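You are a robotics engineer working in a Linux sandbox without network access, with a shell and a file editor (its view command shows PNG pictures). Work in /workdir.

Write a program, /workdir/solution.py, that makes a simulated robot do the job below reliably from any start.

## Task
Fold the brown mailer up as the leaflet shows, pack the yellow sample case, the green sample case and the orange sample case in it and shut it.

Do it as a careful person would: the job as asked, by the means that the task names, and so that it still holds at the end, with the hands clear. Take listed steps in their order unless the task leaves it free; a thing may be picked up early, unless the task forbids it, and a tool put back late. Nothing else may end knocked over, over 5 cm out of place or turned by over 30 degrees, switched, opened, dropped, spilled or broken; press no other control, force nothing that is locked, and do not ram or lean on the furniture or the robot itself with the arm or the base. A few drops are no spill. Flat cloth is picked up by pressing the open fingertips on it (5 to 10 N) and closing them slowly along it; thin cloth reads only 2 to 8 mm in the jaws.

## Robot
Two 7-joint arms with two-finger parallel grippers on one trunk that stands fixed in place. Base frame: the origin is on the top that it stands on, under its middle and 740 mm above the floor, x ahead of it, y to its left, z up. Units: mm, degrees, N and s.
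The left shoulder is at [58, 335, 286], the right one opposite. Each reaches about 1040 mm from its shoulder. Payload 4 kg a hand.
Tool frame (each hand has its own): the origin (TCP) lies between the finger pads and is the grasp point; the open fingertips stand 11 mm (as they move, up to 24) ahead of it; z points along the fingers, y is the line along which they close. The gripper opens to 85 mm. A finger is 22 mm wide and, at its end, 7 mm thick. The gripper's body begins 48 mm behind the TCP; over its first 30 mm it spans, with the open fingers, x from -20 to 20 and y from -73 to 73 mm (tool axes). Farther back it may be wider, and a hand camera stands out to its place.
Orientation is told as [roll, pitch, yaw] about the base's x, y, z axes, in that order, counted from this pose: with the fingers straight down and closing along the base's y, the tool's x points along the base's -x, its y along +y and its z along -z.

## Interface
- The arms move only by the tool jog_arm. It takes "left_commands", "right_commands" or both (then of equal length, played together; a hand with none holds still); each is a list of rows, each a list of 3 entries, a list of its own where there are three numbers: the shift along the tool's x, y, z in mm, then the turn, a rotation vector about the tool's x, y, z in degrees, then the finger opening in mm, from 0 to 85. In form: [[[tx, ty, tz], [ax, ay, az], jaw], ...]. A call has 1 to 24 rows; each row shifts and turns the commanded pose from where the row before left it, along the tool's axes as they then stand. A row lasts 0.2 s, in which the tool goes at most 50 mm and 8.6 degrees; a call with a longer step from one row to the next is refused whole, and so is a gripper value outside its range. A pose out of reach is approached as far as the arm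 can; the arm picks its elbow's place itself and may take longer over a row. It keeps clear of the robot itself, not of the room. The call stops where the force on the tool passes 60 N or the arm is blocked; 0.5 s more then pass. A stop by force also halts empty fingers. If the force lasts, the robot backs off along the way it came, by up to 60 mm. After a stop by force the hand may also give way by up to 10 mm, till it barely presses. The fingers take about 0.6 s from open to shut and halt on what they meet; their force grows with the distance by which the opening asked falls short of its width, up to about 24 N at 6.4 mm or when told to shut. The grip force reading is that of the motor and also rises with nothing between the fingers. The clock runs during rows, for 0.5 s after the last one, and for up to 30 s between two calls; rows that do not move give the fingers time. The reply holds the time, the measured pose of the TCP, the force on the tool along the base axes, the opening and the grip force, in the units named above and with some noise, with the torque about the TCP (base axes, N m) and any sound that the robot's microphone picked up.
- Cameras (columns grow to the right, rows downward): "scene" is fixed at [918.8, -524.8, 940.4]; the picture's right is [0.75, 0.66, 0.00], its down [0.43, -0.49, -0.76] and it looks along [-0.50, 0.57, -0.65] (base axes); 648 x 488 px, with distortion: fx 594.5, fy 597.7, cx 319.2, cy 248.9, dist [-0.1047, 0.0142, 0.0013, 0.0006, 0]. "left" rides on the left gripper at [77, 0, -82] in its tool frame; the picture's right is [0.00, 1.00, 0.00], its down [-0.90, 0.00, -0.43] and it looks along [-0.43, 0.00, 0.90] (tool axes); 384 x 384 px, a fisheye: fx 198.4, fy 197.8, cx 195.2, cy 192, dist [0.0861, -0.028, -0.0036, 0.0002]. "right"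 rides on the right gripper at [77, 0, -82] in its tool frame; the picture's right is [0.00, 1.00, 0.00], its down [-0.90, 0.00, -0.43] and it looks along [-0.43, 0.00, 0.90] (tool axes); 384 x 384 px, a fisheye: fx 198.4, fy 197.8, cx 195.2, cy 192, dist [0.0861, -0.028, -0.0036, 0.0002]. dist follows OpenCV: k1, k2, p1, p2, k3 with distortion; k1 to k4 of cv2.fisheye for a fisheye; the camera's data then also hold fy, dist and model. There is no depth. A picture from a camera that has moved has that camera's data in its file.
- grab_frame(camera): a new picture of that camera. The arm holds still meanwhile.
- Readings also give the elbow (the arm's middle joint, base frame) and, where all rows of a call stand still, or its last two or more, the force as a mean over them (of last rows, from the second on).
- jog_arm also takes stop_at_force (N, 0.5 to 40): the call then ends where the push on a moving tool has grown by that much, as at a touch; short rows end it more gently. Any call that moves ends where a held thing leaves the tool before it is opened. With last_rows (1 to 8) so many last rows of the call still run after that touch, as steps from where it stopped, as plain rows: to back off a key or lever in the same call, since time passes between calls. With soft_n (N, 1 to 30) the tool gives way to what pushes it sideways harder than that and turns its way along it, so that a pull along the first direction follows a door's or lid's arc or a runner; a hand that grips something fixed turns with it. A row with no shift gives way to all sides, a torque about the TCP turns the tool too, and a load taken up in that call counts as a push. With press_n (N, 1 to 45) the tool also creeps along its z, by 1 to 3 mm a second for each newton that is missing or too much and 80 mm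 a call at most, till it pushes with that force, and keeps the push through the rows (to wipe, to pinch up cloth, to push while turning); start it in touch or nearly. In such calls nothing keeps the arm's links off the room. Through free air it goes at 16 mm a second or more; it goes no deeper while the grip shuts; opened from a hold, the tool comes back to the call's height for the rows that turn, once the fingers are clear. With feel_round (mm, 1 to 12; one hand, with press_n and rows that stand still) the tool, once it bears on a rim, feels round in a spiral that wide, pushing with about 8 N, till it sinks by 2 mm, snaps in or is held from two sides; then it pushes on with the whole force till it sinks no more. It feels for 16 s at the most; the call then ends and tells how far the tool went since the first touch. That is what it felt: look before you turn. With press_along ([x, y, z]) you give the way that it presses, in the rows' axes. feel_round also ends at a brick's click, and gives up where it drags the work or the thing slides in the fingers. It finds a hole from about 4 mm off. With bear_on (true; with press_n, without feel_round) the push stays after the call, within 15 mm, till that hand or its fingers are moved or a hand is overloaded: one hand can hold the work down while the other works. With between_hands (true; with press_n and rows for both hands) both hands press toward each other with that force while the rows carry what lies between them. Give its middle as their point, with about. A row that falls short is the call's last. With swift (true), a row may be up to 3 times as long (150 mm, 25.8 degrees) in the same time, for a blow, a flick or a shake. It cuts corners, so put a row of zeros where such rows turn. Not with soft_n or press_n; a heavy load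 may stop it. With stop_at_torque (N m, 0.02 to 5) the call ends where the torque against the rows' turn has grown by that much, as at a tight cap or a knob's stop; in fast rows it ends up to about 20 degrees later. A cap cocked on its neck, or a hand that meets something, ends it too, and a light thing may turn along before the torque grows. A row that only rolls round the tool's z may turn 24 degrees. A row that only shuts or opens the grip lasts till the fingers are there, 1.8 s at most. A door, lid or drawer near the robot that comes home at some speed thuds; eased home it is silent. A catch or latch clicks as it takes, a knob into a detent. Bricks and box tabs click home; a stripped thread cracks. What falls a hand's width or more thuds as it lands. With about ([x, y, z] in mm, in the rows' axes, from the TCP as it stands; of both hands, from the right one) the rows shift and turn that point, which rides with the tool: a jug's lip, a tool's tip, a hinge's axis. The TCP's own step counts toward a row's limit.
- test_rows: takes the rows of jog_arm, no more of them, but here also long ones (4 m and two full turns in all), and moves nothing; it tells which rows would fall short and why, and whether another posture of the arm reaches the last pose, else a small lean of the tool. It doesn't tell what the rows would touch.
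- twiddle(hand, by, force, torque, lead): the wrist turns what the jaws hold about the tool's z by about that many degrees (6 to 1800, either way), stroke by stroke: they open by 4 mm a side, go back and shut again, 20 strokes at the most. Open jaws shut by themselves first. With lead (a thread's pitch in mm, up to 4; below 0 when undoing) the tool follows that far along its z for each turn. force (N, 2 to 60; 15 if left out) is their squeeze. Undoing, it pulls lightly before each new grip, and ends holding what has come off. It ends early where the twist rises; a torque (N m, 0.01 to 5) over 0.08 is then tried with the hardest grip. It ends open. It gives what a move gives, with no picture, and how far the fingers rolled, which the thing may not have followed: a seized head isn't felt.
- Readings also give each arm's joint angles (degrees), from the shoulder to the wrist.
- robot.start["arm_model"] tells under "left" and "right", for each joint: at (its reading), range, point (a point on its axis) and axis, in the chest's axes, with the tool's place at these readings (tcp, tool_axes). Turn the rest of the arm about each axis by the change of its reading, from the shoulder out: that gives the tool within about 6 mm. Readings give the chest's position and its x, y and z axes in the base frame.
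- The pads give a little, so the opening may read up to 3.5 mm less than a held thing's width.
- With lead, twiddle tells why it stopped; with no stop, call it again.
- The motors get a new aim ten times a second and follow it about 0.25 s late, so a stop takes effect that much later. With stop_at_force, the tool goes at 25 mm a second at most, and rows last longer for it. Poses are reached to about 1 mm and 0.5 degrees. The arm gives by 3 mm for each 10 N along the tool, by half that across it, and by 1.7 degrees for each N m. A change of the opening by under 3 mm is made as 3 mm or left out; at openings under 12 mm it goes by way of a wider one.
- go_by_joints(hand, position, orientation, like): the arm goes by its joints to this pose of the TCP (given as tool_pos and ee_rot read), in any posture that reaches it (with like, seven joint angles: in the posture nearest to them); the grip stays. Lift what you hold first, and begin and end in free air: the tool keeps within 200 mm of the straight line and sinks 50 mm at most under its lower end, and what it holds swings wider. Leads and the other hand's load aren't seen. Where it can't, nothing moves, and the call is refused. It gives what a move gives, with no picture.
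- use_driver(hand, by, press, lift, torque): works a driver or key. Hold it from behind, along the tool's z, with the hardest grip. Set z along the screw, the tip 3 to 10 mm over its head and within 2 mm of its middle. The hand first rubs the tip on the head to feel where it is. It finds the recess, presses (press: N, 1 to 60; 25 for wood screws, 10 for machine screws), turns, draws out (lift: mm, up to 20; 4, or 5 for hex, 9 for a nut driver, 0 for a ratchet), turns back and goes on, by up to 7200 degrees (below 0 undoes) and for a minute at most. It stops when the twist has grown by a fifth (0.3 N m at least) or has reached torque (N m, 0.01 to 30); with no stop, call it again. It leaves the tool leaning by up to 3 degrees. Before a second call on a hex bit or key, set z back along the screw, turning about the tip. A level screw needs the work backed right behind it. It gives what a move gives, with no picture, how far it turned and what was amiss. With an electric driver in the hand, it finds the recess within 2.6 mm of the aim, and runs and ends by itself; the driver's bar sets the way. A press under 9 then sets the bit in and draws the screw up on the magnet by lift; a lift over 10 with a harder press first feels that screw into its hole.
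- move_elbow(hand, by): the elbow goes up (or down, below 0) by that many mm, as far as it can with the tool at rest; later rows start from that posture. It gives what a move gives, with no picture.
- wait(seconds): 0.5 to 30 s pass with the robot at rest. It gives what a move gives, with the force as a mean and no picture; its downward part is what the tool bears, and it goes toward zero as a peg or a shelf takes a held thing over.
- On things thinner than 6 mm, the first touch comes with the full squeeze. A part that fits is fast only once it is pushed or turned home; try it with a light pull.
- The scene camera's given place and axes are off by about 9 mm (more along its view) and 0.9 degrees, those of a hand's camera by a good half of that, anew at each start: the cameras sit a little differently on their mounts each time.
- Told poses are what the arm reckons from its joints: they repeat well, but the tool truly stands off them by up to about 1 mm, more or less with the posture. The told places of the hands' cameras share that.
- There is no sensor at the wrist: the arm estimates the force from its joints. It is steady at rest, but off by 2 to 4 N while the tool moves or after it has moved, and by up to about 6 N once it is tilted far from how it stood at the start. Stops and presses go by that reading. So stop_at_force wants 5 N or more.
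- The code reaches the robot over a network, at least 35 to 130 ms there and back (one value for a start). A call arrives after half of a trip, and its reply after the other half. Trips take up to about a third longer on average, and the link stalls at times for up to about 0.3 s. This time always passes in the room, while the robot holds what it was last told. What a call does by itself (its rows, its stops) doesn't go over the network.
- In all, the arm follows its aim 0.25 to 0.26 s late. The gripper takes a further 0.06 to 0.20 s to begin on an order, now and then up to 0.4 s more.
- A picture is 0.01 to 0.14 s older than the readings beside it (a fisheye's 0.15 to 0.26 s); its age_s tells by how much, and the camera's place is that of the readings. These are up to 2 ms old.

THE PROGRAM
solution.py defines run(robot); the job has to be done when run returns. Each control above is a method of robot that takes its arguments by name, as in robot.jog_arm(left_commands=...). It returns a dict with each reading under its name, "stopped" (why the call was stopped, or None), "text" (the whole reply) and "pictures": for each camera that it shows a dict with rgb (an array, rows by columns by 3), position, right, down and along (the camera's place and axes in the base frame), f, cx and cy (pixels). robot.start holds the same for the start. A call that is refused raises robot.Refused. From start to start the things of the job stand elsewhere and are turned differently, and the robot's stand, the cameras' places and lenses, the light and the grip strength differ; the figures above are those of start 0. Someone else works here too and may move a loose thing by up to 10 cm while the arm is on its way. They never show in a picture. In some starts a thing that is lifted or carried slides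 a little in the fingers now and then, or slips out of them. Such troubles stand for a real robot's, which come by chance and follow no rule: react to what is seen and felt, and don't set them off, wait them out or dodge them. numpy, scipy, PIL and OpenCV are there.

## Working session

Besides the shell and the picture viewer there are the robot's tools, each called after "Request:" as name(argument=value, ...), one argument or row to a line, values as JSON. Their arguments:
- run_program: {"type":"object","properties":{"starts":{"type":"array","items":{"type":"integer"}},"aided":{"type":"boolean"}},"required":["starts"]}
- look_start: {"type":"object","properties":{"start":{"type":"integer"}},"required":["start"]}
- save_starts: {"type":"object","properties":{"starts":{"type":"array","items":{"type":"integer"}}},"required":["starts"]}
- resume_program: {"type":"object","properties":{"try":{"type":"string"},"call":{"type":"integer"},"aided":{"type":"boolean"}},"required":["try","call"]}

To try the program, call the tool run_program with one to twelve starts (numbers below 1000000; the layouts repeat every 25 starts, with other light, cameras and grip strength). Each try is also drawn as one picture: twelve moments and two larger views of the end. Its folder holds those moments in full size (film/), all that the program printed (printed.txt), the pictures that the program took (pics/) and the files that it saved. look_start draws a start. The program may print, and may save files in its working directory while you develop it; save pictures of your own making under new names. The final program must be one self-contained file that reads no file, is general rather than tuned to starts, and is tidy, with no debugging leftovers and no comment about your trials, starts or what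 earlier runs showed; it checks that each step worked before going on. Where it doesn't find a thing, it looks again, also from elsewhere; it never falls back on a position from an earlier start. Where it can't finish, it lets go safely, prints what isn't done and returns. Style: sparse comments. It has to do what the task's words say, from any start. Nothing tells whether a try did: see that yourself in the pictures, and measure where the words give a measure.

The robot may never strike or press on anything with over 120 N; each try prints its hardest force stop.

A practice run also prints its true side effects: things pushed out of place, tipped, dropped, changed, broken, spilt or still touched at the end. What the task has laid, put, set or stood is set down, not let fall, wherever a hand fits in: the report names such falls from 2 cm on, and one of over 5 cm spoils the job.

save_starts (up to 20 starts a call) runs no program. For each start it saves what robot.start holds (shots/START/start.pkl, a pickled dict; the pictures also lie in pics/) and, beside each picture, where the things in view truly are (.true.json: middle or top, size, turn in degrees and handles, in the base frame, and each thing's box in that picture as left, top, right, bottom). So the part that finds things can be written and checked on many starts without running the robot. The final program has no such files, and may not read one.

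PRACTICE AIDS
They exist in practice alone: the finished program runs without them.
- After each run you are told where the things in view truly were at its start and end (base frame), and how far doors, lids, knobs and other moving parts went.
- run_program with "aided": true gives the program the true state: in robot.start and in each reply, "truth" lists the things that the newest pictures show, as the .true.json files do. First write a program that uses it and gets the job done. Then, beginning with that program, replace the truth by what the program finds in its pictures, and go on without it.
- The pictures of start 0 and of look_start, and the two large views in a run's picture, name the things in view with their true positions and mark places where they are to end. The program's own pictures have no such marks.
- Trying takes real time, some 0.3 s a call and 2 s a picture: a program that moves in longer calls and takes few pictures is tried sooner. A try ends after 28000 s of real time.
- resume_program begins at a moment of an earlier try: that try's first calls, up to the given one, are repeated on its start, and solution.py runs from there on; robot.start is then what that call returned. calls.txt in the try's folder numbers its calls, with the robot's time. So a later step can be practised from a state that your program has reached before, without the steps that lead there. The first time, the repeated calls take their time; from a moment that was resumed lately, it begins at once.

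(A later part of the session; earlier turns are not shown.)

```bash
cd /workdir; wc -l src/*; cat src/4_job.py
```

```text
  214 src/1_base.py
  319 src/2_vision.py
  117 src/3_folds.py
  703 src/4_job.py
 1353 total

# ---------------------------------------------------------------- the job

def pair(name, angle):
    return {(name, s): angle for s in HANDS}


def side_angles(s):
    return {("outer", s): 90, ("top", s): 82, ("inner", s): 97}


def is_locked(angles):
    return angles.get(("outer", RIGHT), 0) > 45


def case_pose(hand, frame, grasp, z=0, slack=16):
    """The hand over a case that lies in this frame; it leans toward a quarter of the case."""
    quarter, lean, yaw = grasp
    jaw = min(85, (76 if quarter % 180 else 46) + slack)
    pose = in_base(frame + [0, 0, quarter], at(3 - 0.3 * lean, 0, z + 4 + 11 * sind(lean), yaw, (lean, 0), jaw))
    outward = atand(*wrist(hand, pose)[1::-1])
    pose[3] = hand * 180 + outward + wrap(pose[3] - 180 - outward)
    return pose


def fits_mailer(grasp):
    return grasp[0] % 180 == 0 and grasp[1] <= 30 and grasp[2] == 180


GRASPS = sorted(((quarter, lean, yaw) for quarter in (0, 180, 90, 270) for lean in range(10, 46, 5) for yaw in (180, 0)),
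                key=lambda g: g[1] + 25 * (not fits_mailer(g)) + 5 * (g[0] % 180 > 0) + 20 * (g[2] == 0))


class Job:
    def __init__(self, robot):
        self.robot, self.arms = robot, Arms(robot)
        self.mounts = {hand: np.zeros(6) for hand in HANDS}
        self.mailer = Body(mailer_panels(), 3, [1, 2])
        self.cases = {}
        self.holder = self.work = self.bare = self.clutter = None

    # ------------------------------------------------------------ looking

    def view(self, hand):
        name = HANDS[hand]
        picture = self.robot.grab_frame(camera=name)["pictures"][name]
        return View(picture, self.mounts[hand], self.arms.aim[hand], self.arms.aim[-hand])

    def views_from(self, ways):
        self.arms.move(ways, dwell=2)
        return [self.view(hand) for hand in ways]

    def look_round(self, attempt=0):
        self.arms.frame = BASE
        views = []
        for x, y, yaw in ((320, 170, 180), (190, 200, 270)):
            views += self.views_from({hand: [at(x, 85 + hand * (y + 60 * attempt), 260, hand * yaw, (0, 0), 0)]
                                      for hand in HANDS})
        return views

    def look_down(self, f, z):
        """Both hands look at the flat blank, from farther ahead where that is too near a shoulder."""
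        frame = self.arms.frame = self.mailer.frame
        ways = {}
        for hand in HANDS:
            poses = [at(f + 15 * k, hand * 120, z + 5 * k, hand * 180, (10, 0), 0) for k in range(12)]
            pose = next((pose for pose in poses if in_reach(hand, in_base(frame, pose))), poses[-1])
            ways[hand] = [at(z=max(pose[2], self.arms.now(hand)[2])), pose]
        return self.views_from(ways)

    def inspect(self, expected=None, limits=None, hands=HANDS):
        """Finds the mailer and its loose panels again; tells whether the named creases are within limits."""
        arms, mailer = self.arms, self.mailer
        angles = {**mailer.angles, **(expected or {})}
        hinges = [] if is_locked(angles) else ["front", "back"]
        if angles.get("back", 0) > 45:
            hinges += ["lid", "flap"] if "flap" in angles else ["lid"]
        hinges += [name for name in limits or {} if name not in hinges]
        start = mailer.frame
        for attempt in range(3):
            arms.frame = start
            views = self.views_from({hand: [at(40, hand * 200, 200, lean=(5, hand * 20)),
                                            at(-50 + 30 * attempt, hand * 200, 230 + 20 * attempt,
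                                               hand * 180, (0, hand * 20), 0)]
                                     for hand in hands if hand != self.holder})
            mailer.frame, mailer.angles = start, dict(angles)
            overlay(mailer, views, hinges)
            if fit(mailer, views, hinges) > 0.6:
                arms.frame = mailer.frame
                return all(low <= mailer.angles[name] <= high for name, (low, high) in (limits or {}).items())
        mailer.frame, mailer.angles = start, angles
        raise Failed("the mailer does not look as it should")

    def look_in(self, hand):
        """Where the cases lie in the mailer, as f and r."""
        box = self.arms.frame = self.mailer.frame
        view, = self.views_from({hand: [at(z=110), at(0, 0, 130, hand * 180, (12, 0), 0)]})
        found = {colour: find_band(colour, view, box, 20) for colour in CASES}
        return {colour: spot for colour, spot in found.items() if spot is not None}

    def search_case(self, colour, views=None):
        for attempt in range(3):
            views = views or self.look_round(attempt)
            frame = find_case(colour, views, Grid(-100, 480, -460, 600, 4))
            if frame is not None:
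                self.cases[colour] = frame
                return
            views = None
        raise Failed(f"the {colour} case is not to be seen")

    def survey(self):
        arms, mailer = self.arms, self.mailer
        arms.move({hand: [at(430, 90 + hand * 240, 330, jaw=0)] for hand in HANDS})
        for hand in HANDS:
            arms.swing(hand, at(400, 90 + hand * 220, 330, hand * 180, (0, 0), 0))
        for attempt in range(3):
            views = self.look_round(attempt)
            if not find_blank(mailer, views):
                continue
            if abs(mailer.frame[2]) > 60:
                raise Failed("the blank's front does not face a table edge that the arms can work at")
            if fit(mailer, views + self.look_down(40, 150), mounts=list(self.mounts.values())) < 0.65:
                continue
            edge, score = find_table_edge(views, mailer.frame, range(-45, 45), range(40, 330, 3), range(-400, 400, 8))
            if score > 0.2:
                break
        else:
            raise Failed("the blank or the table's edge is not to be seen")
        self.work = np.array([*place(edge, [-72, place(inverse(edge), [330, 90])[1]]), edge[2]])
        for colour in CASES:
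            self.search_case(colour, views)
        self.map_table(views, edge)
        return True

    def map_table(self, views, front):
        """Marks the cells of the table that are bare, and those on which other things stand."""
        sides = [find_table_edge(views, self.work, [90 * s], range(150, 620, 3), s * np.arange(-60, 150, 3)) for s in HANDS]
        enough = max(0.2, 0.6 * max(score for _, score in sides))
        table = TABLE.mosaic(views, lambda tint: np.ones(tint.shape[:2]), 0) > 0.5
        for edge in [front] + [edge for edge, score in sides if score > enough]:
            table &= place(inverse(edge), TABLE.xy)[..., 0] < -5
        known = self.mailer.cover(TABLE.project, TABLE.shape)
        for frame in self.cases.values():
            known |= self.footprint(frame)
        odd = TABLE.mosaic(views, lambda tint: np.hypot(tint[..., 0], tint[..., 1]) > 0.16, 0) > 0.3
        odd &= table & (cv2.dilate(known, np.ones((9, 9), np.uint8)) == 0)
        self.clutter = cv2.morphologyEx(odd.astype(np.uint8), cv2.MORPH_OPEN, np.ones((2, 2), np.uint8)) > 0
        self.bare = table & ~self.clutter

    # ------------------------------------------------------------ cases

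    @staticmethod
    def footprint(frame, margin=0):
        return (np.abs(place(inverse(frame), TABLE.xy)) - margin < [40, 25]).all(-1).astype(np.uint8)

    def heights(self, colour):
        """How high all but this case stands on each cell, with some room around it."""
        heights = self.clutter * 42.0 * (self.footprint(self.cases[colour], 20) == 0)
        for other, frame in self.cases.items():
            if other != colour:
                heights[self.footprint(frame) > 0] = 22
        for x, y, radius, top in ((58, 335, 46, 400), (58, -335, 46, 400), (0, 0, 25, 900), (0, 0, 58, 110)):
            heights = np.maximum(heights, top * (np.linalg.norm(TABLE.xy - [x, y], axis=-1) < radius))
        heights[TABLE.xy[..., 0] < -75] = 900
        points = self.mailer.points()
        points = points[points[:, 2] > 12]
        col, row = np.round(TABLE.project(points)).astype(int).T
        np.maximum.at(heights, (row.clip(0, TABLE.shape[0] - 1), col.clip(0, TABLE.shape[1] - 1)), points[:, 2] + 8)
        return cv2.dilate(heights, cv2.getStructuringElement(cv2.MORPH_ELLIPSE, (5, 5)))

    @staticmethod
    def has_room(heights, pose):
        points = np.vstack(gripper_parts(pose))
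        return (points[:, 2] > TABLE.read(heights, points)).all()

    def can_work(self, heights, hand, pose):
        twist = pose[3] - hand * 180 - atand(*wrist(hand, pose)[1::-1])
        return (abs(twist) < 150 and in_reach(hand, pose) and in_reach(hand, raised(pose, 270))
                and self.has_room(heights, pose))

    def can_grasp(self, heights, hand, frame, grasp):
        return self.can_work(heights, hand, case_pose(hand, frame, grasp))

    def approach(self, hand, pose):
        """Brings the hand high over this pose, and the other out of its way; False if it can't go on down."""
        arms = self.arms
        arms.frame = BASE
        arms.go(-hand, at(z=280), at(380, 90 - hand * 240, 280))
        arms.go(hand, at(z=max(280, arms.now(hand)[2])))
        try:
            arms.swing(hand, raised(pose, 270))
        except self.robot.Refused:
            return False
        return arms.can_go(hand, raised(pose, 100), pose)

    def look_at(self, colour, hand, pose):
        """Finds the case from above this pose; tells whether it lies where it was thought to."""
        x, y, turn = before = self.cases[colour]
        seen = find_case(colour, self.views_from({hand: [raised(pose, 100)]}), Grid(x - 170, x + 170, y - 170, y + 170, 2))
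        if seen is None:
            self.lose(hand, colour)
            return False
        self.cases[colour] = np.array([*seen[:2], turn + wrap(2 * (seen[2] - turn)) / 2])
        return np.abs(self.cases[colour] - before).max() < 12

    def pick(self, colour):
        """Lifts the case a little; gives the hand and the grasp."""
        barred = []
        for _ in range(10):
            frame, heights = self.cases[colour], self.heights(colour)
            if self.in_mailer(frame):
                raise Failed(f"the {colour} case fell into the mailer")
            hand = LEFT if frame[1] > self.work[1] - 20 else RIGHT
            grasp = next((g for g in GRASPS if g not in barred and self.can_grasp(heights, hand, frame, g)), None)
            if grasp is None:
                self.draw_out(colour, hand)
                barred = []
            elif not self.approach(hand, case_pose(hand, frame, grasp)):
                barred.append(grasp)
            elif self.look_at(colour, hand, case_pose(hand, frame, grasp)):
                if self.close_on(hand, self.cases[colour], grasp):
                    return hand, grasp
                self.lose(hand, colour)
        raise Failed(f"the {colour} case could not be picked up")

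    def draw_out(self, colour, hand):
        """Draws a case that can't be grasped toward the open table, with a fingertip on its top."""
        arms, start, heights = self.arms, self.cases[colour], self.heights(colour)
        for way, lean, toward in product((20, 0, 45, -20, 70), range(10, 46, 5), (20, 0, 40, -20, 60, -40)):
            shift = np.array([*rot2(-hand * way) @ [70, 0], 0])
            first, last = (in_base([*spot[:2], -hand * toward], raised(pressing(-8, 0, hand * 180, (lean, 0), 0, 3), 14))
                           for spot in (start, start + shift))
            free = (self.bare & (heights == 0))[self.footprint(start + shift) > 0].all()
            if free and self.can_work(heights, hand, first) and self.can_work(heights, hand, last) and self.approach(hand, first):
                if self.look_at(colour, hand, first):
                    arms.go(hand, raised(first, 12))
                    arms.go(hand, first, step=3, dwell=1)
                    arms.go(hand, last, step=7, dwell=1)
                    arms.go(hand, raised(last, 20), step=10)
                    self.cases[colour] = start + shift
                    self.look_at(colour, hand, last)
                return
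        raise Failed(f"there is no room to take the {colour} case")

    def close_on(self, hand, frame, grasp):
        arms = self.arms
        arms.go(hand, case_pose(hand, frame, grasp, 24))
        if not arms.go(hand, case_pose(hand, frame, grasp), step=5, touch=12):
            return False
        arms.go(hand, case_pose(hand, frame, grasp, 0, -10), dwell=3)
        return self.holds(hand, grasp) and self.carry(hand, grasp, case_pose(hand, frame, grasp, 40, -10))

    def holds(self, hand, grasp):
        return abs(self.arms.gap(hand) - (76 if grasp[0] % 180 else 46)) < 5

    def lose(self, hand, colour):
        self.arms.go(hand, at(jaw=max(self.arms.now(hand)[6], 58)), dwell=2)
        self.arms.go(hand, at(z=280))
        self.straighten(hand)
        self.search_case(colour)

    def straighten(self, *hands):
        arms = self.arms
        arms.frame = self.work
        for hand in hands:
            arms.go(hand, at(z=280, jaw=0))
            arms.swing(hand, at(20, hand * 220, 280, hand * 180, (0, 0), 0))
        arms.frame = self.mailer.frame

    def in_mailer(self, frame):
        return self.mailer.angles.get("front", 0) > 45 and (np.abs(place(inverse(self.mailer.frame), frame[:2])) < [54, 92]).all()

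    def route(self, heights, hand, goal, rises=(0,)):
        """A way to this pose that keeps in reach and over all else, if need be by bowing round the shoulder."""
        here = self.arms.aim[hand]
        outward = atand(*((here + goal)[:2] / 2 - SHOULDERS[hand][:2])[::-1])
        for rise, bow in product(rises, (0, 50, 100)):
            way = [here + (goal - here) * t + np.r_[rot2(outward) @ [bow * sind(180 * t), 0], rise, 0, 0, 0, 0]
                   for t in np.linspace(0, 1, 10)]
            if all(in_reach(hand, pose) and self.has_room(heights, pose) for pose in way[1:]):
                return way + [goal]
        return None

    def carry(self, hand, grasp, *way):
        self.arms.go(hand, *way, step=25, turn=6)
        return self.holds(hand, grasp)

    def set_down(self, hand, frame, grasp, floor=0):
        arms = self.arms
        arms.go(hand, case_pose(hand, frame, grasp, floor - 0.5, -10), step=5, touch=12)
        if not self.holds(hand, grasp):
            return False
        arms.go(hand, at(jaw=case_pose(hand, frame, grasp, 0, 5)[6]), dwell=2)
        arms.go(hand, raised(arms.now(hand), 30), step=10)
        return True

    def set_aside(self, colour, hand, grasp, zone, for_packing):
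        """Puts the held case on the nearest free spot outside the zone."""
        arms, start, heights = self.arms, self.cases[colour], self.heights(colour)
        room = cv2.distanceTransform((self.bare & (heights == 0) & (zone == 0)).astype(np.uint8), cv2.DIST_L2, 5)
        distance = np.linalg.norm(TABLE.xy - start[:2], axis=-1)
< truncated lines 307-404 >
... -40, 40), 90), at(z=35))
            arms.go(hand, at(z=10), step=5, touch=10)
            arms.go(hand, at(r=slot * 23), step=5, dwell=1)
            arms.go(hand, at(r=slot * 18))
        return False

    def close_up(self):
        """Draws the outer cases inward by their tops, so that the lid's wings pass outside them."""
        arms = self.arms
        spots = self.look_in(LEFT)
        for _ in range(3):
            if len(spots) < len(CASES) or max(abs(r) for _, r in spots.values()) < 52:
                break
            pose = partial(pressing, np.mean([f for f, _ in spots.values()]) - 8, 0, 180, (16, 0))
            arms.go(LEFT, raised(pose(85, 0), 80), raised(pose(85, 0), 27))
            arms.go(LEFT, *[raised(pose(jaw, 3), 17) for jaw in np.linspace(85, 57, 8)], step=3, dwell=1)
            spots = self.look_in(LEFT)
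        arms.go(LEFT, at(30, 200, 180))
        self.inspect()
        return len(spots) == len(CASES) and all(f < 9 and abs(r) < 58 for f, r in spots.values())

    # ------------------------------------------------------------ folding

    def press(self, hand, *pose):
        pose = pressing(*pose)
        self.arms.go(hand, at(pose[0], pose[1], 50, pose[3], pose[4:6], pose[6]), raised(pose, 12))
        self.arms.go(hand, pose, step=4, dwell=2)

    def find_flat(self):
        for attempt in range(3):
            views = self.look_down(-30, 150 + 50 * attempt)
            overlay(self.mailer, views, [])
            if fit(self.mailer, views) > 0.6:
                self.arms.frame = self.mailer.frame
                return
        raise Failed("the blank is not to be seen")

    def drag_to_edge(self):
        arms = self.arms
        for _ in range(8):
            self.find_flat()
            start = self.mailer.frame
            error = self.work - start
            way = np.linalg.norm(error[:2])
            if way < 4 and abs(error[2]) < 1.5:
                return True
            end = start + error * min(1.12 + 4 / (way + 1.7 * abs(error[2])), 130 / (way + 1.7 * abs(error[2])))
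            for f, lean in ((0, 10), (30, 10), (30, 20), (50, 25), (70, 25), (80, 35)):
                poses = {hand: pressing(f, hand * 120, hand * 180, (lean, 0), 0, 6) for hand in HANDS}
                if all(in_reach(hand, in_base(start, pose)) for hand, pose in poses.items()):
                    break
            arms.move({hand: [raised(pose, 60), raised(pose, 14)] for hand, pose in poses.items()})
            arms.move({hand: [pose] for hand, pose in poses.items()}, step=5, dwell=2)
            arms.frame = end
            arms.move({hand: [pose] for hand, pose in poses.items()}, step=7, dwell=1)
            arms.move({hand: [raised(pose, 25)] for hand, pose in poses.items()})
            self.mailer.frame = start + (end - start) / 1.12
        raise Failed("the blank does not slide to the table's edge")

    def is_off(self, f, r, turn):
        return (np.abs(self.work - self.mailer.frame) > [f, r, turn]).any()

    def loosen_back(self):
        """Swings the floor up about the back crease, which then keeps the lid off the table."""
        arms = self.arms
        if self.is_off(12, 40, 5):
            self.drag_to_edge()
        arms.go(LEFT, at(160, 130, 80))
        self.press(RIGHT, -88, 0, -90, (-15, 0), 0, 8)
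        arms.go(LEFT, at(165, 35, 30, 180, (45, 0), 0), at(150, 35, -28), under_floor(-3))
        arms.go(LEFT, *arc(under_floor, -3, 30), *arc(under_floor, 30, 82), step=15, dwell=20)
        arms.go(LEFT, *arc(under_floor, 82, 30), step=15)
        arms.go(LEFT, at(135), at(z=180, lean=(25, 0)), at(20, 35, 180, lean=(15, 0)))
        arms.go(RIGHT, at(z=30), at(-90, -150, 200, lean=(0, 0)))
        arms.go(LEFT, *arc(lambda a: at(-54 + 150 * cosd(a), 35, 8 + 150 * sind(a)), 62, 0), step=10)
        arms.go(LEFT, at(z=60))
        return self.inspect({"back": 38}, {"back": (22, 55)})

    def fold_front(self):
        arms = self.arms
        if self.is_off(15, 40, 6):
            self.drag_to_edge()
        arms.move({LEFT: [at(160, 130, 60)], RIGHT: [at(-20, -30, 160, -90, (0, 0))]})
        self.press(RIGHT, -12, 0, -90, (-20, 0), 0, 8)
        arms.go(LEFT, at(165, 35, 30, 180, (45, 0), 0), at(150, 35, -28), under_front(-6))
        arms.go(LEFT, *arc(under_front, -6, 60), *arc(under_front, 60, 148), step=10, dwell=22)
        arms.go(LEFT, *arc(under_front, 148, 70), at(130, 35, 70), step=10)
        arms.move({LEFT: [at(z=120)], RIGHT: [at(z=160)]})
        return self.inspect({"front": 85}, {"front": (65, 110)})

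    def fold_back(self):
        arms, start = self.arms, self.mailer.angles["back"] - 5
        self.straighten(*HANDS)
        arms.go(RIGHT, at(80, -180, 120, -270, (0, -28), 70))
        self.press(RIGHT, 0, -180, -270, (0, -28), 70, 5)
        first = behind_wing(start)
        arms.go(LEFT, at(60, 0, 200, 90, (0, 0)), at(-150, -112, 200), at(first[0] - 8, -112, 170, lean=(-10, 0)),
                at(z=first[2]))
        arms.go(LEFT, *arc(behind_wing, start, 110, 5), *arc(behind_wing, 110, 140, 5), step=15)
        arms.go(LEFT, behind_back(138, 110), behind_back(138, 75), behind_back(140, 50), step=10)
        arms.go(LEFT, *arc(behind_back, 140, 165, 4), dwell=22)
        arms.go(LEFT, *arc(behind_back, 165, 135, 5), behind_back(130, 120), step=10)
        arms.go(LEFT, *arc(behind_wing, 125, 75, 5), step=15)
        arms.go(LEFT, at(z=270), at(20, 150, 270, 180, (0, 0)))
        arms.go(RIGHT, at(z=100))
        return self.inspect({"back": 92, "front": 66, **pair("back ear", -33)}, {"back": (72, 110), "front": (50, 110)})

    def hold(self, hand, r=35):
        """Pinches the front wall, which squares the mailer to the hand, and slides it back to its place."""
        arms = self.arms
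        if self.holder == hand:
            return
        if self.holder:
            self.let_go()
        for _ in range(3):
            pose = on_front(hand, r, 90 if is_locked(self.mailer.angles) else 76, 44)
            arms.go(hand, at(60, hand * 150, 170), pose + [17, 0, 70, 0, 0, 0, 0], pose)
            arms.go(hand, at(jaw=0), dwell=3)
            arms.go(hand, on_front(hand, r, 90, 0), turn=4, dwell=1)
            self.holder = hand
            if 1.5 < arms.gap(hand) < 7:
                break
            self.let_go()
        else:
            raise Failed("the front wall could not be held")
        self.mailer.angles["front"] = 90
        if self.is_off(10, 10, 3):
            arms.frame = self.mailer.frame = self.work
            arms.go(hand, on_front(hand, r, 90, 0), step=10, turn=2, dwell=1)
            self.inspect()

    def let_go(self, expected=None, limits=None):
        hand, self.holder = self.holder, None
        if not is_locked(self.mailer.angles):
            self.arms.go(hand, on_front(hand, 35, 84, 0))
        self.arms.go(hand, at(jaw=36), dwell=2)
        self.arms.go(hand, at(75, z=130))
        return self.inspect(expected, limits)

    def fold_ears(self, s):
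        arms = self.arms
        self.hold(-s)
        pose = on_back_ear(s, 0) - [32, 0, 0, 0, 0, 0, 0]
        arms.go(s, at(-20, s * 190, 130, pose[3], (20, s * 30), 0), at(pose[0], s * 190, 110),
                at(r=s * 140, z=70, lean=pose[4:6]), pose)
        for ear, start in ((on_back_ear, 0), (on_front_ear, -20)):
            path = partial(ear, s)
            if start:
                arms.go(s, raised(path(start), 50), path(start))
            arms.go(s, *arc(path, start, 60), *arc(path, 60, 165), step=10, dwell=22)
            arms.go(s, *arc(path, 165, 70), at(25 if start else -25, s * 135, 45), at(z=90), step=15)
        return self.inspect({("back ear", s): 92, ("front ear", s): 92, "back": 78},
                            {("back ear", s): (50, 140), ("front ear", s): (50, 140)})

    def square_back(self, s):
        """The inner wall only passes the back wall while that stands upright."""
        def push(a):
            f, z = under(54, 159, a, 10, 28, 7)
            return at(-f, s * 110, z, s * 270, (-10, 0), 0)

        arms, pose = self.arms, push(55)
        arms.go(s, at(-20, s * 220, 170, s * 270, (0, 0), 0), at(pose[0], s * 200, 170, lean=(-10, 0)), at(z=pose[2]), pose)
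        arms.go(s, *arc(push, 55, 90, 5), step=15, dwell=10)
        arms.go(s, *arc(push, 90, 65, 5), at(r=s * 220), step=15)
        return self.inspect({"back": 88}, {"back": (80, 98)})

    def fold_side(self, s):
        arms = self.arms
        self.hold(-s)
        pose = under_side(s, 25)
        arms.move({s: [at(0, s * 265, 110, s * 180, (10, s * 45), 0)], -s: [tilting(s, 12)]}, turn=4)
        arms.go(s, pose + [0, s * 35, -4, 0, 0, 0, 0], pose, step=20)
        arms.go(-s, tilting(s, 0), turn=3)
        # The wall brushes past the lid's wing here, which takes a slow hand.
        arms.go(s, *arc(partial(under_side, s), 25, 60), *arc(partial(under_side, s), 60, 85, 2), step=15)
        arms.heard = ""
        arms.go(s, *arc(partial(over_side, s), 5, 90), *arc(partial(over_side, s), 90, 160), step=10)
        for _ in range(3):
            arms.go(s, at(0, s * 89, 9, jaw=20), at(0, s * 94.5, 9, jaw=0), step=3, dwell=5)
            arms.go(s, at(jaw=26), at(z=85))
            arms.go(s, at(0, s * 94, 76, lean=(10, 0), jaw=0), dwell=2)
            arms.go(s, at(z=61), step=3, dwell=2)
            arms.go(s, at(z=110))
            if "click" in arms.heard:
                return self.inspect({**side_angles(s), "back": 89}, {("outer", s): (75, 105)})
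            arms.go(s, at(0, s * 85, 90, jaw=50), at(z=30))
        arms.go(s, at(z=110))
        return self.inspect(side_angles(s), {name: (75, 105) for name in side_angles(s)})

    def fold_wing(self, s):
        arms, path = self.arms, partial(on_wing, s)
        self.hold(-s, 0)
        pose = path(0) - [16, 0, 0, 0, 0, 0, 0]
        arms.go(s, at(0, s * 190, 150, s * 270, (16, s * 35), 0), at(pose[0], s * 175, 120, lean=pose[4:6]), pose)
        arms.go(s, *arc(path, 0, 60), *arc(path, 60, 165), step=10, dwell=22)
        arms.go(s, *arc(path, 165, 75), at(0, s * 150, 115), step=15)
        return self.inspect({("wing", s): 91}, {("wing", s): (83, 115)})

    def fold_flap(self):
        self.hold(RIGHT, 0)
        arms, start = self.arms, self.mailer.angles.get("flap", 0)
        pose = on_flap(start, 44)
        arms.go(LEFT, at(-10, 190, 200, 180, (0, 30)), pose + [0, 70, 19, 0, 0, 0, 0], pose)
        arms.go(LEFT, at(jaw=0), dwell=3)
        arms.go(LEFT, *arc(on_flap, start, 96), dwell=3)
        arms.go(LEFT, *arc(on_flap, 96, 58), at(jaw=26), dwell=2)
        pose = on_flap(58, 26)
        arms.go(LEFT, at(*(pose[:3] - 70 * axes(pose)[:, 2])), at(0, 200, 220, 180, (0, 30)))
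        return self.let_go({"flap": 50}, {"flap": (35, 90)})

    def tuck(self):
        """The right hand backs the mailer while the left leads the flap in."""
        arms, angles = self.arms, self.mailer.angles
        if angles["lid"] > 66:
            return True
        if angles["lid"] > 25:
            way = arc(partial(on_lid, 48), 60, 164) + arc(on_lid, 50, 78, 2)
        else:
            way = arc(on_lid, -2, 64, 3) + arc(on_lid, 64, 78, 2)
        arms.go(RIGHT, at(20, -200, 240, lean=(0, 0), jaw=0))
        arms.swing(RIGHT, at(-110, -130, 200, 0, (-10, 0), 0))
        arms.go(RIGHT, at(-100, 0, 130, 0, (-30, 0), 60), at(-90, z=52))
        arms.go(RIGHT, at(-65), step=5)
        arms.go(LEFT, at(20, 150, 250, 270, (0, 10), 39), raised(way[0], 40))
        arms.go(LEFT, *way, step=8, turn=4)
        arms.go(LEFT, *arc(on_lid, 78, 90, 2), step=8, turn=4, touch=12, dwell=3)
        arms.go(LEFT, at(z=230), at(30, 200))
        arms.go(RIGHT, at(-100), at(z=130), at(-110, -130, 200, lean=(-10, 0)))
        self.straighten(RIGHT)
        return self.inspect({"lid": 80, "flap": 98}, {"lid": (66, 96)})

    def press_shut(self):
        arms = self.arms
        arms.go(LEFT, at(32, 0, 150, 180, (5, 0), 0), at(z=100))
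        arms.go(LEFT, at(z=62), step=4, touch=12, dwell=8)
        down = arms.measured(LEFT)[2] < 69
        arms.go(LEFT, at(z=150))
        return self.inspect({"lid": 80}, {"lid": (84, 96)}) and down

    # ------------------------------------------------------------ all of it

    def withdraw(self):
        """Sets down what a hand holds, opens it and draws it back."""
        arms, self.holder = self.arms, None
        arms.frame = BASE
        for hand in HANDS:
            with suppress(Failed, self.robot.Refused):
                if arms.gap(hand) > 40 and arms.gap(hand) > arms.aim[hand][6] + 6:
                    arms.go(hand, at(z=6), step=5, touch=8)
                arms.go(hand, at(jaw=min(85, arms.gap(hand) + 14)), dwell=2)
                pose = arms.now(hand)
                if pose[2] < 260:
                    back = pose[:3] - 40 * axes(pose)[:, 2]
                    arms.go(hand, at(*back), at(z=max(back[2], 150), lean=pose[4:6] * 0.7), at(z=280, lean=(0, 0)))

    def attempt(self, step):
        """Gives None once the step has worked, else what went wrong last."""
        trouble = None
        for _ in range(3):
            try:
                if trouble:
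                    self.straighten(*HANDS)
                    if self.mailer.angles or not self.is_off(12, 40, 5):
                        self.inspect()
                if step():
                    return None
                trouble = "it did not come out right"
            except Exception as error:
                trouble = str(error)
            self.withdraw()
            if self.bare is None:
                break
        return trouble

    def steps(self):
        yield "look the table over", self.survey
        yield "move cases out of the way", self.clear_table
        yield "slide the blank to the table's edge", self.drag_to_edge
        yield "loosen the back crease", self.loosen_back
        yield "fold the front wall", self.fold_front
        yield "fold the back wall", self.fold_back
        for s in (LEFT, RIGHT):
            yield f"fold the {HANDS[s]} ears", partial(self.fold_ears, s)
        yield "square the back wall", partial(self.square_back, RIGHT)
        for s in (RIGHT, LEFT):
            yield f"lock the {HANDS[s]} side wall", partial(self.fold_side, s)
        for colour in CASES:
            yield f"pack the {colour} case", partial(self.pack, colour)
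        yield "close the cases up", self.close_up
        for s in (RIGHT, LEFT):
            yield f"fold the {HANDS[s]} wing", partial(self.fold_wing, s)
        yield "bend the flap", self.fold_flap
        yield "tuck the flap in", self.tuck
        yield "press the lid shut", self.press_shut


def run(robot):
    job = Job(robot)
    steps = list(job.steps())
    for index, (name, step) in enumerate(steps):
        trouble = job.attempt(step)
        if trouble:
            print(f"Could not {name}: {trouble}. Not done:", "; ".join(name for name, _ in steps[index:]))
            return
    print("The mailer is folded, packed and shut.")
```

View /workdir/runs/060_start102/film.png

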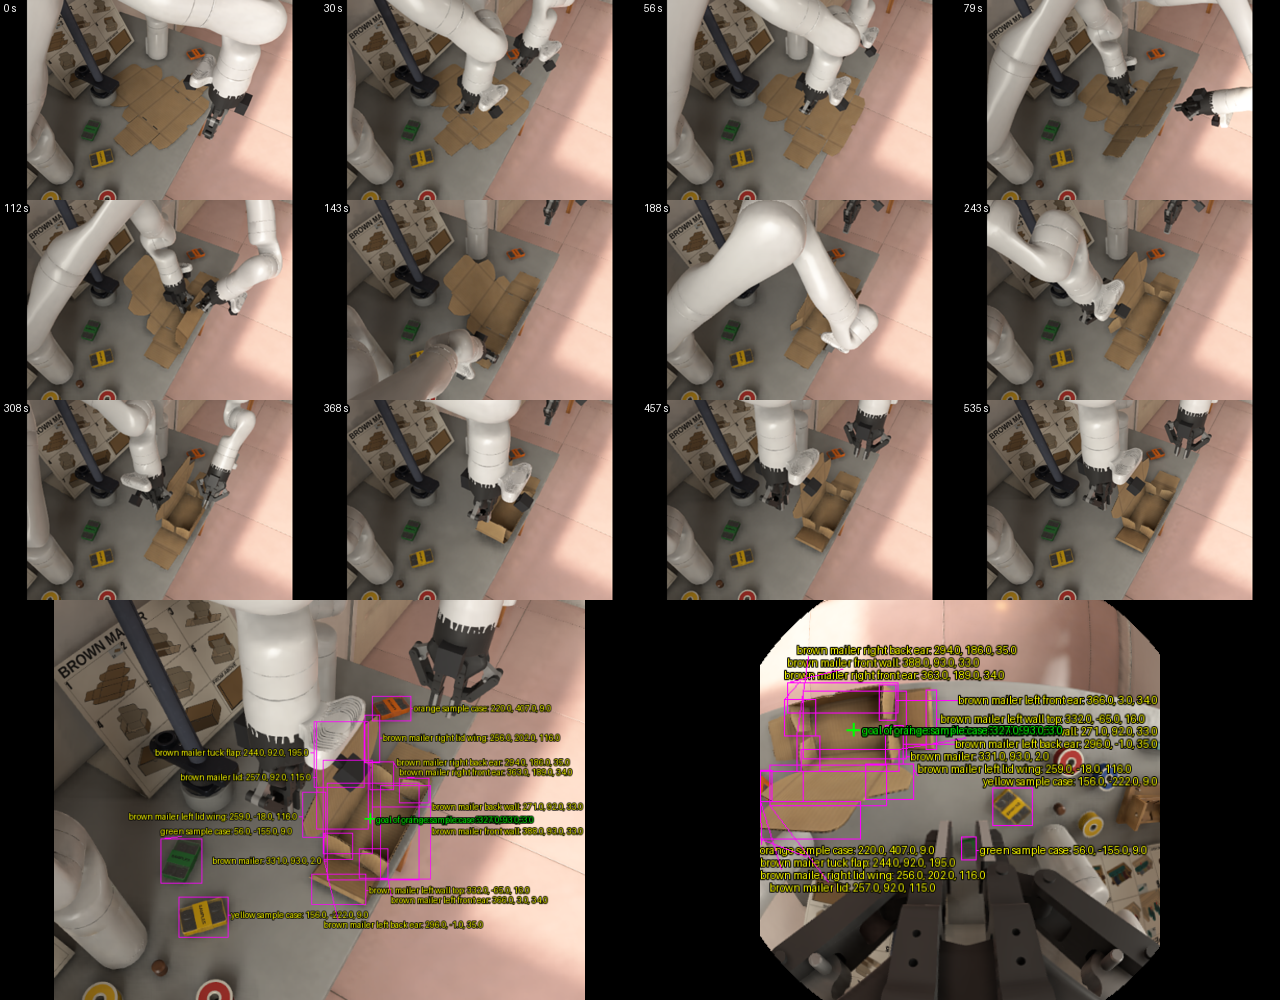

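```bash
cd /workdir; wc -l runs/060_start102/calls.txt; cut -c1-220 runs/060_start102/calls.txt | sed -n 1,10p; ls runs/060_start102/pics | grep png | tr '\n' ' '; cat src/3_folds.py
```

```text
226 runs/060_start102/calls.txt
1 1.4 s jog_arm
2 9.1 s go_by_joints
3 18.9 s go_by_joints
4 20.6 s jog_arm
5 20.7 s grab_frame
6 20.8 s grab_frame
7 24.1 s jog_arm
8 24.2 s grab_frame
9 24.3 s grab_frame
10 29.8 s jog_arm
000_left.png 000_right.png 000_scene.png 007_left.png 008_right.png 011_left.png 012_right.png 015_left.png 016_right.png 019_left.png 020_right.png 027_left.png 028_right.png 036_left.png 037_right.png 056_left.png 057_right.png 071_left.png 072_right.png 098_left.png 099_right.png 117_left.png 123_left.png 124_right.png 141_right.png 147_right.png 181_left.png 182_right.png 219_right.png 230_left.png 231_right.png 262_right.png 
# ---------------------------------------------------------------- finger paths, by a crease's angle

def arc(pose, start, end, every=8):
    return [pose(a) for a in np.linspace(start, end, max(2, int(abs(end - start) / every) + 1))]


def against(point, normal, yaw, lean):
    """The shut fingers against the face of a panel that passes through the point."""
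    normal = np.array(normal, float)
    x, y, z = normal @ axes(at(0, 0, 0, yaw, lean, 0))
    depth = max(11 * abs(x) + thick * abs(y) + up * z for thick, up in ((6.5, 0), (10, 14), (13, 26)))
    return at(*(point + normal * (depth + 1.5)), yaw, lean, 0)


def under(crease, length, angle, lean, overlap, half):
    """Distance and height of a leaning fingertip that carries the free edge of a panel."""
    slope = max(angle, 90 - lean)
    return (crease + length * cosd(angle) + 1.5 * sind(angle) - overlap * cosd(slope) + half * cosd(lean),
            1.5 + length * sind(angle) - 1.5 * cosd(angle) - overlap * sind(slope) - half * sind(lean))


def pressing(f, r, yaw, lean, jaw, depth):
    x, y, _ = np.abs(axes(at(0, 0, 0, yaw, lean, jaw))[2])
    return at(f, r, 3 + 11 * x + (jaw / 2 + 5) * y - depth, yaw, lean, jaw)


def raised(pose, by):
    return pose + [0, 0, by, 0, 0, 0, 0]


def under_floor(a):
    f, z = under(-54, 171.8, a, 45, 15, 11)
    return at(f, 35, z)


def under_front(a):
    lean = np.interp(a, [45, 100], [45, 28])
    f, z = under(54, 63.8, a, lean, 14, 11)
    return at(f, 35, z, lean=(lean, 0))


def behind_wing(a):
    lean = np.interp(a, [100, 120], [10, 0])
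    f, z = under(54, 159, a, lean, 28, 7)
    return at(-f, np.interp(a, [122, 140], [-110, -75]), z, lean=(-lean, 0))


def behind_back(a, up=48):
    return against((-54 - up * cosd(a), -72, 1.5 + up * sind(a)), (-sind(a), 0, -cosd(a)), 90, (0, 0))


def on_front(hand, r, a, jaw):
    return at(54 + 40 * cosd(a), hand * r, 1.5 + 38.5 * sind(a), hand * 270, (90 - a, hand * 30), jaw)


def on_back_ear(s, a):
    lean = np.interp(a, [0, 60, 120], [21, 22, 18]), s * np.interp(a, [20, 60, 140], [46, 42, 5])
    z, back = np.interp(a, [60, 150], [32, 38]), np.interp(a, [0, 160], [84, 72])
    return against((-54 - z * cosd(back) + 31 * sind(a), s * (95 + 31 * cosd(a)), z), (-cosd(a), s * sind(a), 0),
                   s * np.interp(a, [50, 120], [270, 180]), lean)


def on_front_ear(s, a):
    return against((54 - 30 * sind(a), s * (95 + 30 * cosd(a)), 40), (cosd(a), s * sind(a), 0), s * 180, (5, s * 10))


def tilting(s, a):
    """The hold on the front wall that tips the mailer so that side s comes off the table."""
    r, z = rot2(a) @ [63, 40]
    return at(54, s * (r - 98), z, lean=(0, -s * (30 + a)))


def under_side(s, a):
    r, z = under(98, 131, a, 45, 14, 6.5)
    return at(0, s * r, z, s * 180, (10, s * 45), 0)


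def over_side(s, a):
    """One finger rolls the inner wall in while the other keeps the outer wall up."""
    top = min(a * 0.8, 97)
    lean = np.interp(a, [0, 45, 90, 140], [45, 18, 12, 0])
    normal, across = np.array([cosd(a), sind(a)]), np.array([cosd(lean), -sind(lean)])
    pad = np.array([98 - 6.5 * sind(top), 65 + 6.5 * cosd(top)]) + 1.5 * normal
    pad += np.interp(a, [20, 70, 115, 160], [48, 34, 34, 58]) * np.array([-normal[1], normal[0]])
    pad += across * 6.5 * np.clip(0.5 + 2 * normal @ across, 0, 1)
    jaw = min(np.interp(a, [15, 50], [0, 60]), (np.interp(a, [90, 130], [109, 100]) - pad[0]) / across[0])
    r, z = pad + across * jaw / 2
    return at(0, s * r, z, s * 180, (10, s * lean), jaw)


def on_wing(s, a):
    lean = np.interp(a, [0, 60, 150], [16, 22, 26]), s * np.interp(a, [20, 70, 120, 160], [54, 44, 30, 10])
    point = -54 + 38 * sind(a) + np.interp(a, [0, 90, 170], [4, 0, -4]), s * (87 + 38 * cosd(a)), 106
    return against(point, (-cosd(a), s * sind(a), 0), s * np.interp(a, [60, 140], [270, 180]), lean)


def on_flap(a, jaw=0):
    upright, crease, turn = at(-54, 61, 211, 90, (0, 75), jaw), np.array([-54, 0, 169.5]), rot3([0, a, 0])
    return pose_from(turn @ (upright[:3] - crease) + crease, turn @ axes(upright), upright)


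def on_lid(a, slope=None):
    """The rear finger leads the lid down; the front one bends the flap in behind the front wall."""
    crease = np.array([-54 + np.interp(a, [25, 50, 70, 86], [0, -5, -5, -2]), 64.5])
    lid = np.array([sind(a), cosd(a)])
    lean = np.interp(a, [15, 50, 64, 72, 78, 84], [0, 22, 32, 18, 11, 0])
    jaw = np.interp(a, [78, 82], [39, 55])
    half_jaw = np.array([cosd(lean), -sind(lean)]) * jaw / 2
    if a <= 78:
        slope = slope or np.interp(a, [-2, 5, 25, 40, 50, 58, 64, 78], [46, 73, 107, 145, 169, 175, 177, 180])
        flap = np.array([sind(slope), cosd(slope)])
        down = np.interp(a, [0, 40, 64, 72, 78], [32, 35, 35, 22, 13])
        f, z = crease + 105 * lid + down * flap + 1.5 * np.array([-flap[1], flap[0]]) - half_jaw
    else:
        f, z = crease + 67 * lid + 1.5 * np.array([-lid[1], lid[0]]) + half_jaw
    return at(f, 0, z, 270, (lean, 0), jaw)
```

```bash
cd /workdir; sed -n 305,406p src/4_job.py; cat tools/build.py; cat tools/lg
```

```text
        again = [(quarter, lean, 180) for quarter in (0, 180) for lean in (10, 15)] if for_packing else [grasp]
        for spot, turn in product(spots, sorted(range(-90, 91, 15), key=abs)):
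            frame = np.array([*spot, start[2] + turn])
            over = case_pose(hand, frame, grasp, 40, -10)
            way = (TABLE.read(room, place(frame, rectangle(-38, 38, -23, 23))).min() * TABLE.cell > 14
                   and self.can_grasp(heights, hand, frame, grasp)
                   and any(self.can_grasp(heights, hand, frame, other) for other in again)
                   and self.route(heights, hand, over))
            if way and arms.can_go(hand, *way, raised(over, -40)):
                if self.carry(hand, grasp, *way) and self.set_down(hand, frame, grasp):
                    self.cases[colour] = frame
                    arms.go(hand, at(z=280))
                else:
                    self.lose(hand, colour)
                return
        self.set_down(hand, start, grasp)
        raise Failed(f"there is no free spot for the {colour} case")

    def work_zone(self):
        """Where the blank passes on its way to the table's edge, and where the hands will work."""
        start = self.mailer.frame
        f, r = np.moveaxis(place(inverse(self.work), TABLE.xy), -1, 0)
        zone = (np.hypot(f + 54, np.maximum(np.abs(r) - 142, 0)) < 70).astype(np.uint8)
        for t in np.linspace(0, 1, 12):
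            self.mailer.frame = start + (self.work - start) * t
            zone |= self.mailer.cover(TABLE.project, TABLE.shape)
        self.mailer.frame = start
        return cv2.dilate(zone, np.ones((5, 5), np.uint8))

    def clear_table(self):
        zone = self.work_zone()
        for _ in range(7):
            colour = next((c for c, frame in self.cases.items() if (self.footprint(frame) & zone).any()), None)
            if colour is None:
                return True
            hand, grasp = self.pick(colour)
            self.set_aside(colour, hand, grasp, zone, False)
            self.straighten(hand)
        raise Failed("a case stays in the way")

    def pack(self, colour):
        """Lays the case in the middle; the first two are then pushed to the sides."""
        if self.holder:
            self.let_go()
        slot = (LEFT, RIGHT, 0)[list(CASES).index(colour)]
        for _ in range(6):
            if self.in_mailer(self.cases[colour]):
                hand = slot or LEFT
            else:
                hand, grasp = self.pick(colour)
                if not fits_mailer(grasp):
                    zone = cv2.dilate(self.mailer.cover(TABLE.project, TABLE.shape), np.ones((21, 21), np.uint8))
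                    self.set_aside(colour, hand, grasp, zone, True)
                    continue
                self.lay_in(colour, hand, grasp, slot)
            done = self.stow(colour, hand, slot)
            self.arms.go(hand, at(z=110), at(30, hand * 200, 180))
            self.straighten(hand)
            if done:
                return True
            self.search_case(colour)
        return False

    def lay_in(self, colour, hand, grasp, slot):
        arms, box = self.arms, self.mailer.frame
        self.inspect(hands=[-hand])
        if (np.abs(self.mailer.frame - box) < [7, 7, 3]).all():
            self.mailer.frame = box
        arms.frame, box, heights = BASE, self.mailer.frame, self.heights(colour)
        goal = np.array([*place(box, [-6, 16 * slot]), box[2] - grasp[0]])
        over = case_pose(hand, goal, grasp, 80, -10)
        beside = in_base(box, in_base(inverse(box), over) + [10, hand * 210, 0, 0, 0, 0, 0])
        way = self.route(heights, hand, beside, (0, 40, 80, 120, 160))
        if not way:
            raise Failed(f"there is no way to the mailer for the {colour} case")
        if self.carry(hand, grasp, *way, over):
            # The case may have slid along the fingers.
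            band = find_band(colour, *self.views_from({hand: [over]}), goal, 97)
            if band is not None:
                goal[:2] = place(goal, [-np.clip(band[0], -20, 20), 0])
            if self.carry(hand, grasp, case_pose(hand, goal, grasp, 80, -10), case_pose(hand, goal, grasp, 40, -10)):
                self.set_down(hand, goal, grasp, 3)

    def stow(self, colour, hand, slot):
        """Pushes the case to its side of the mailer; False if it is not in there."""
        arms = self.arms
        for _ in range(3):
            spot = self.look_in(hand).get(colour)
            if spot is None:
                return False
            f, r = spot
            self.cases[colour] = np.array([*place(arms.frame, spot), arms.frame[2]])
            if r * slot > 52 or not slot:
                return True
            arms.go(hand, at(f, np.clip(r - slot * 37, -40, 40), 90), at(z=35))
            arms.go(hand, at(z=10), step=5, touch=10)
            arms.go(hand, at(r=slot * 23), step=5, dwell=1)
            arms.go(hand, at(r=slot * 18))
        return False

    def close_up(self):
        """Draws the outer cases inward by their tops, so that the lid's wings pass outside them."""
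# build.py final | build.py [truth] [quiet] [until=N] [from=RUN:STEP]
import sys,glob,pickle,base64,zlib
src=''.join(open(f).read() for f in sorted(glob.glob('/workdir/src/[0-9]_*.py')))
A=sys.argv[1:]; o=dict(a.split('=') for a in A if '=' in a)
if 'final' not in A:
    st=None
    if 'from' in o:
        r,i=o['from'].split(':'); r,_,n=r.partition('/'); d=glob.glob(f'/workdir/runs/{int(r):03d}_start{n or "*"}')[0]; b=pickle.load(open(d+'/dev.pkl','rb'))['states'][int(i)]
        st=base64.b64encode(zlib.compress(b)).decode(); print('resume',d.split('/')[-1],'call',pickle.loads(b)['calls'])
    src+=open('/workdir/tools/devhook.py').read()+f"TRUE_FRAME={'truth' in A}; LOUD={'quiet' not in A}; UNTIL={o.get('until',99)}; STATE={st!r}\n"
    if 'extra' in o: src+=open(o['extra']).read()
compile(src,'solution.py','exec'); open('/workdir/solution.py','w').write(src)
#!/bin/bash
# lg RUN_startN 'from pattern' [lines]
sed -n "/$2/,\$p" /workdir/runs/$1/log.txt | grep -v -E "^  File|^    |None stops so far|^Traceback|^$" | sed -E 's/ (be|fe|i|o|t)[+-]=[-0-9]+//g' | cut -c1-150 | head -${3:-30}
```

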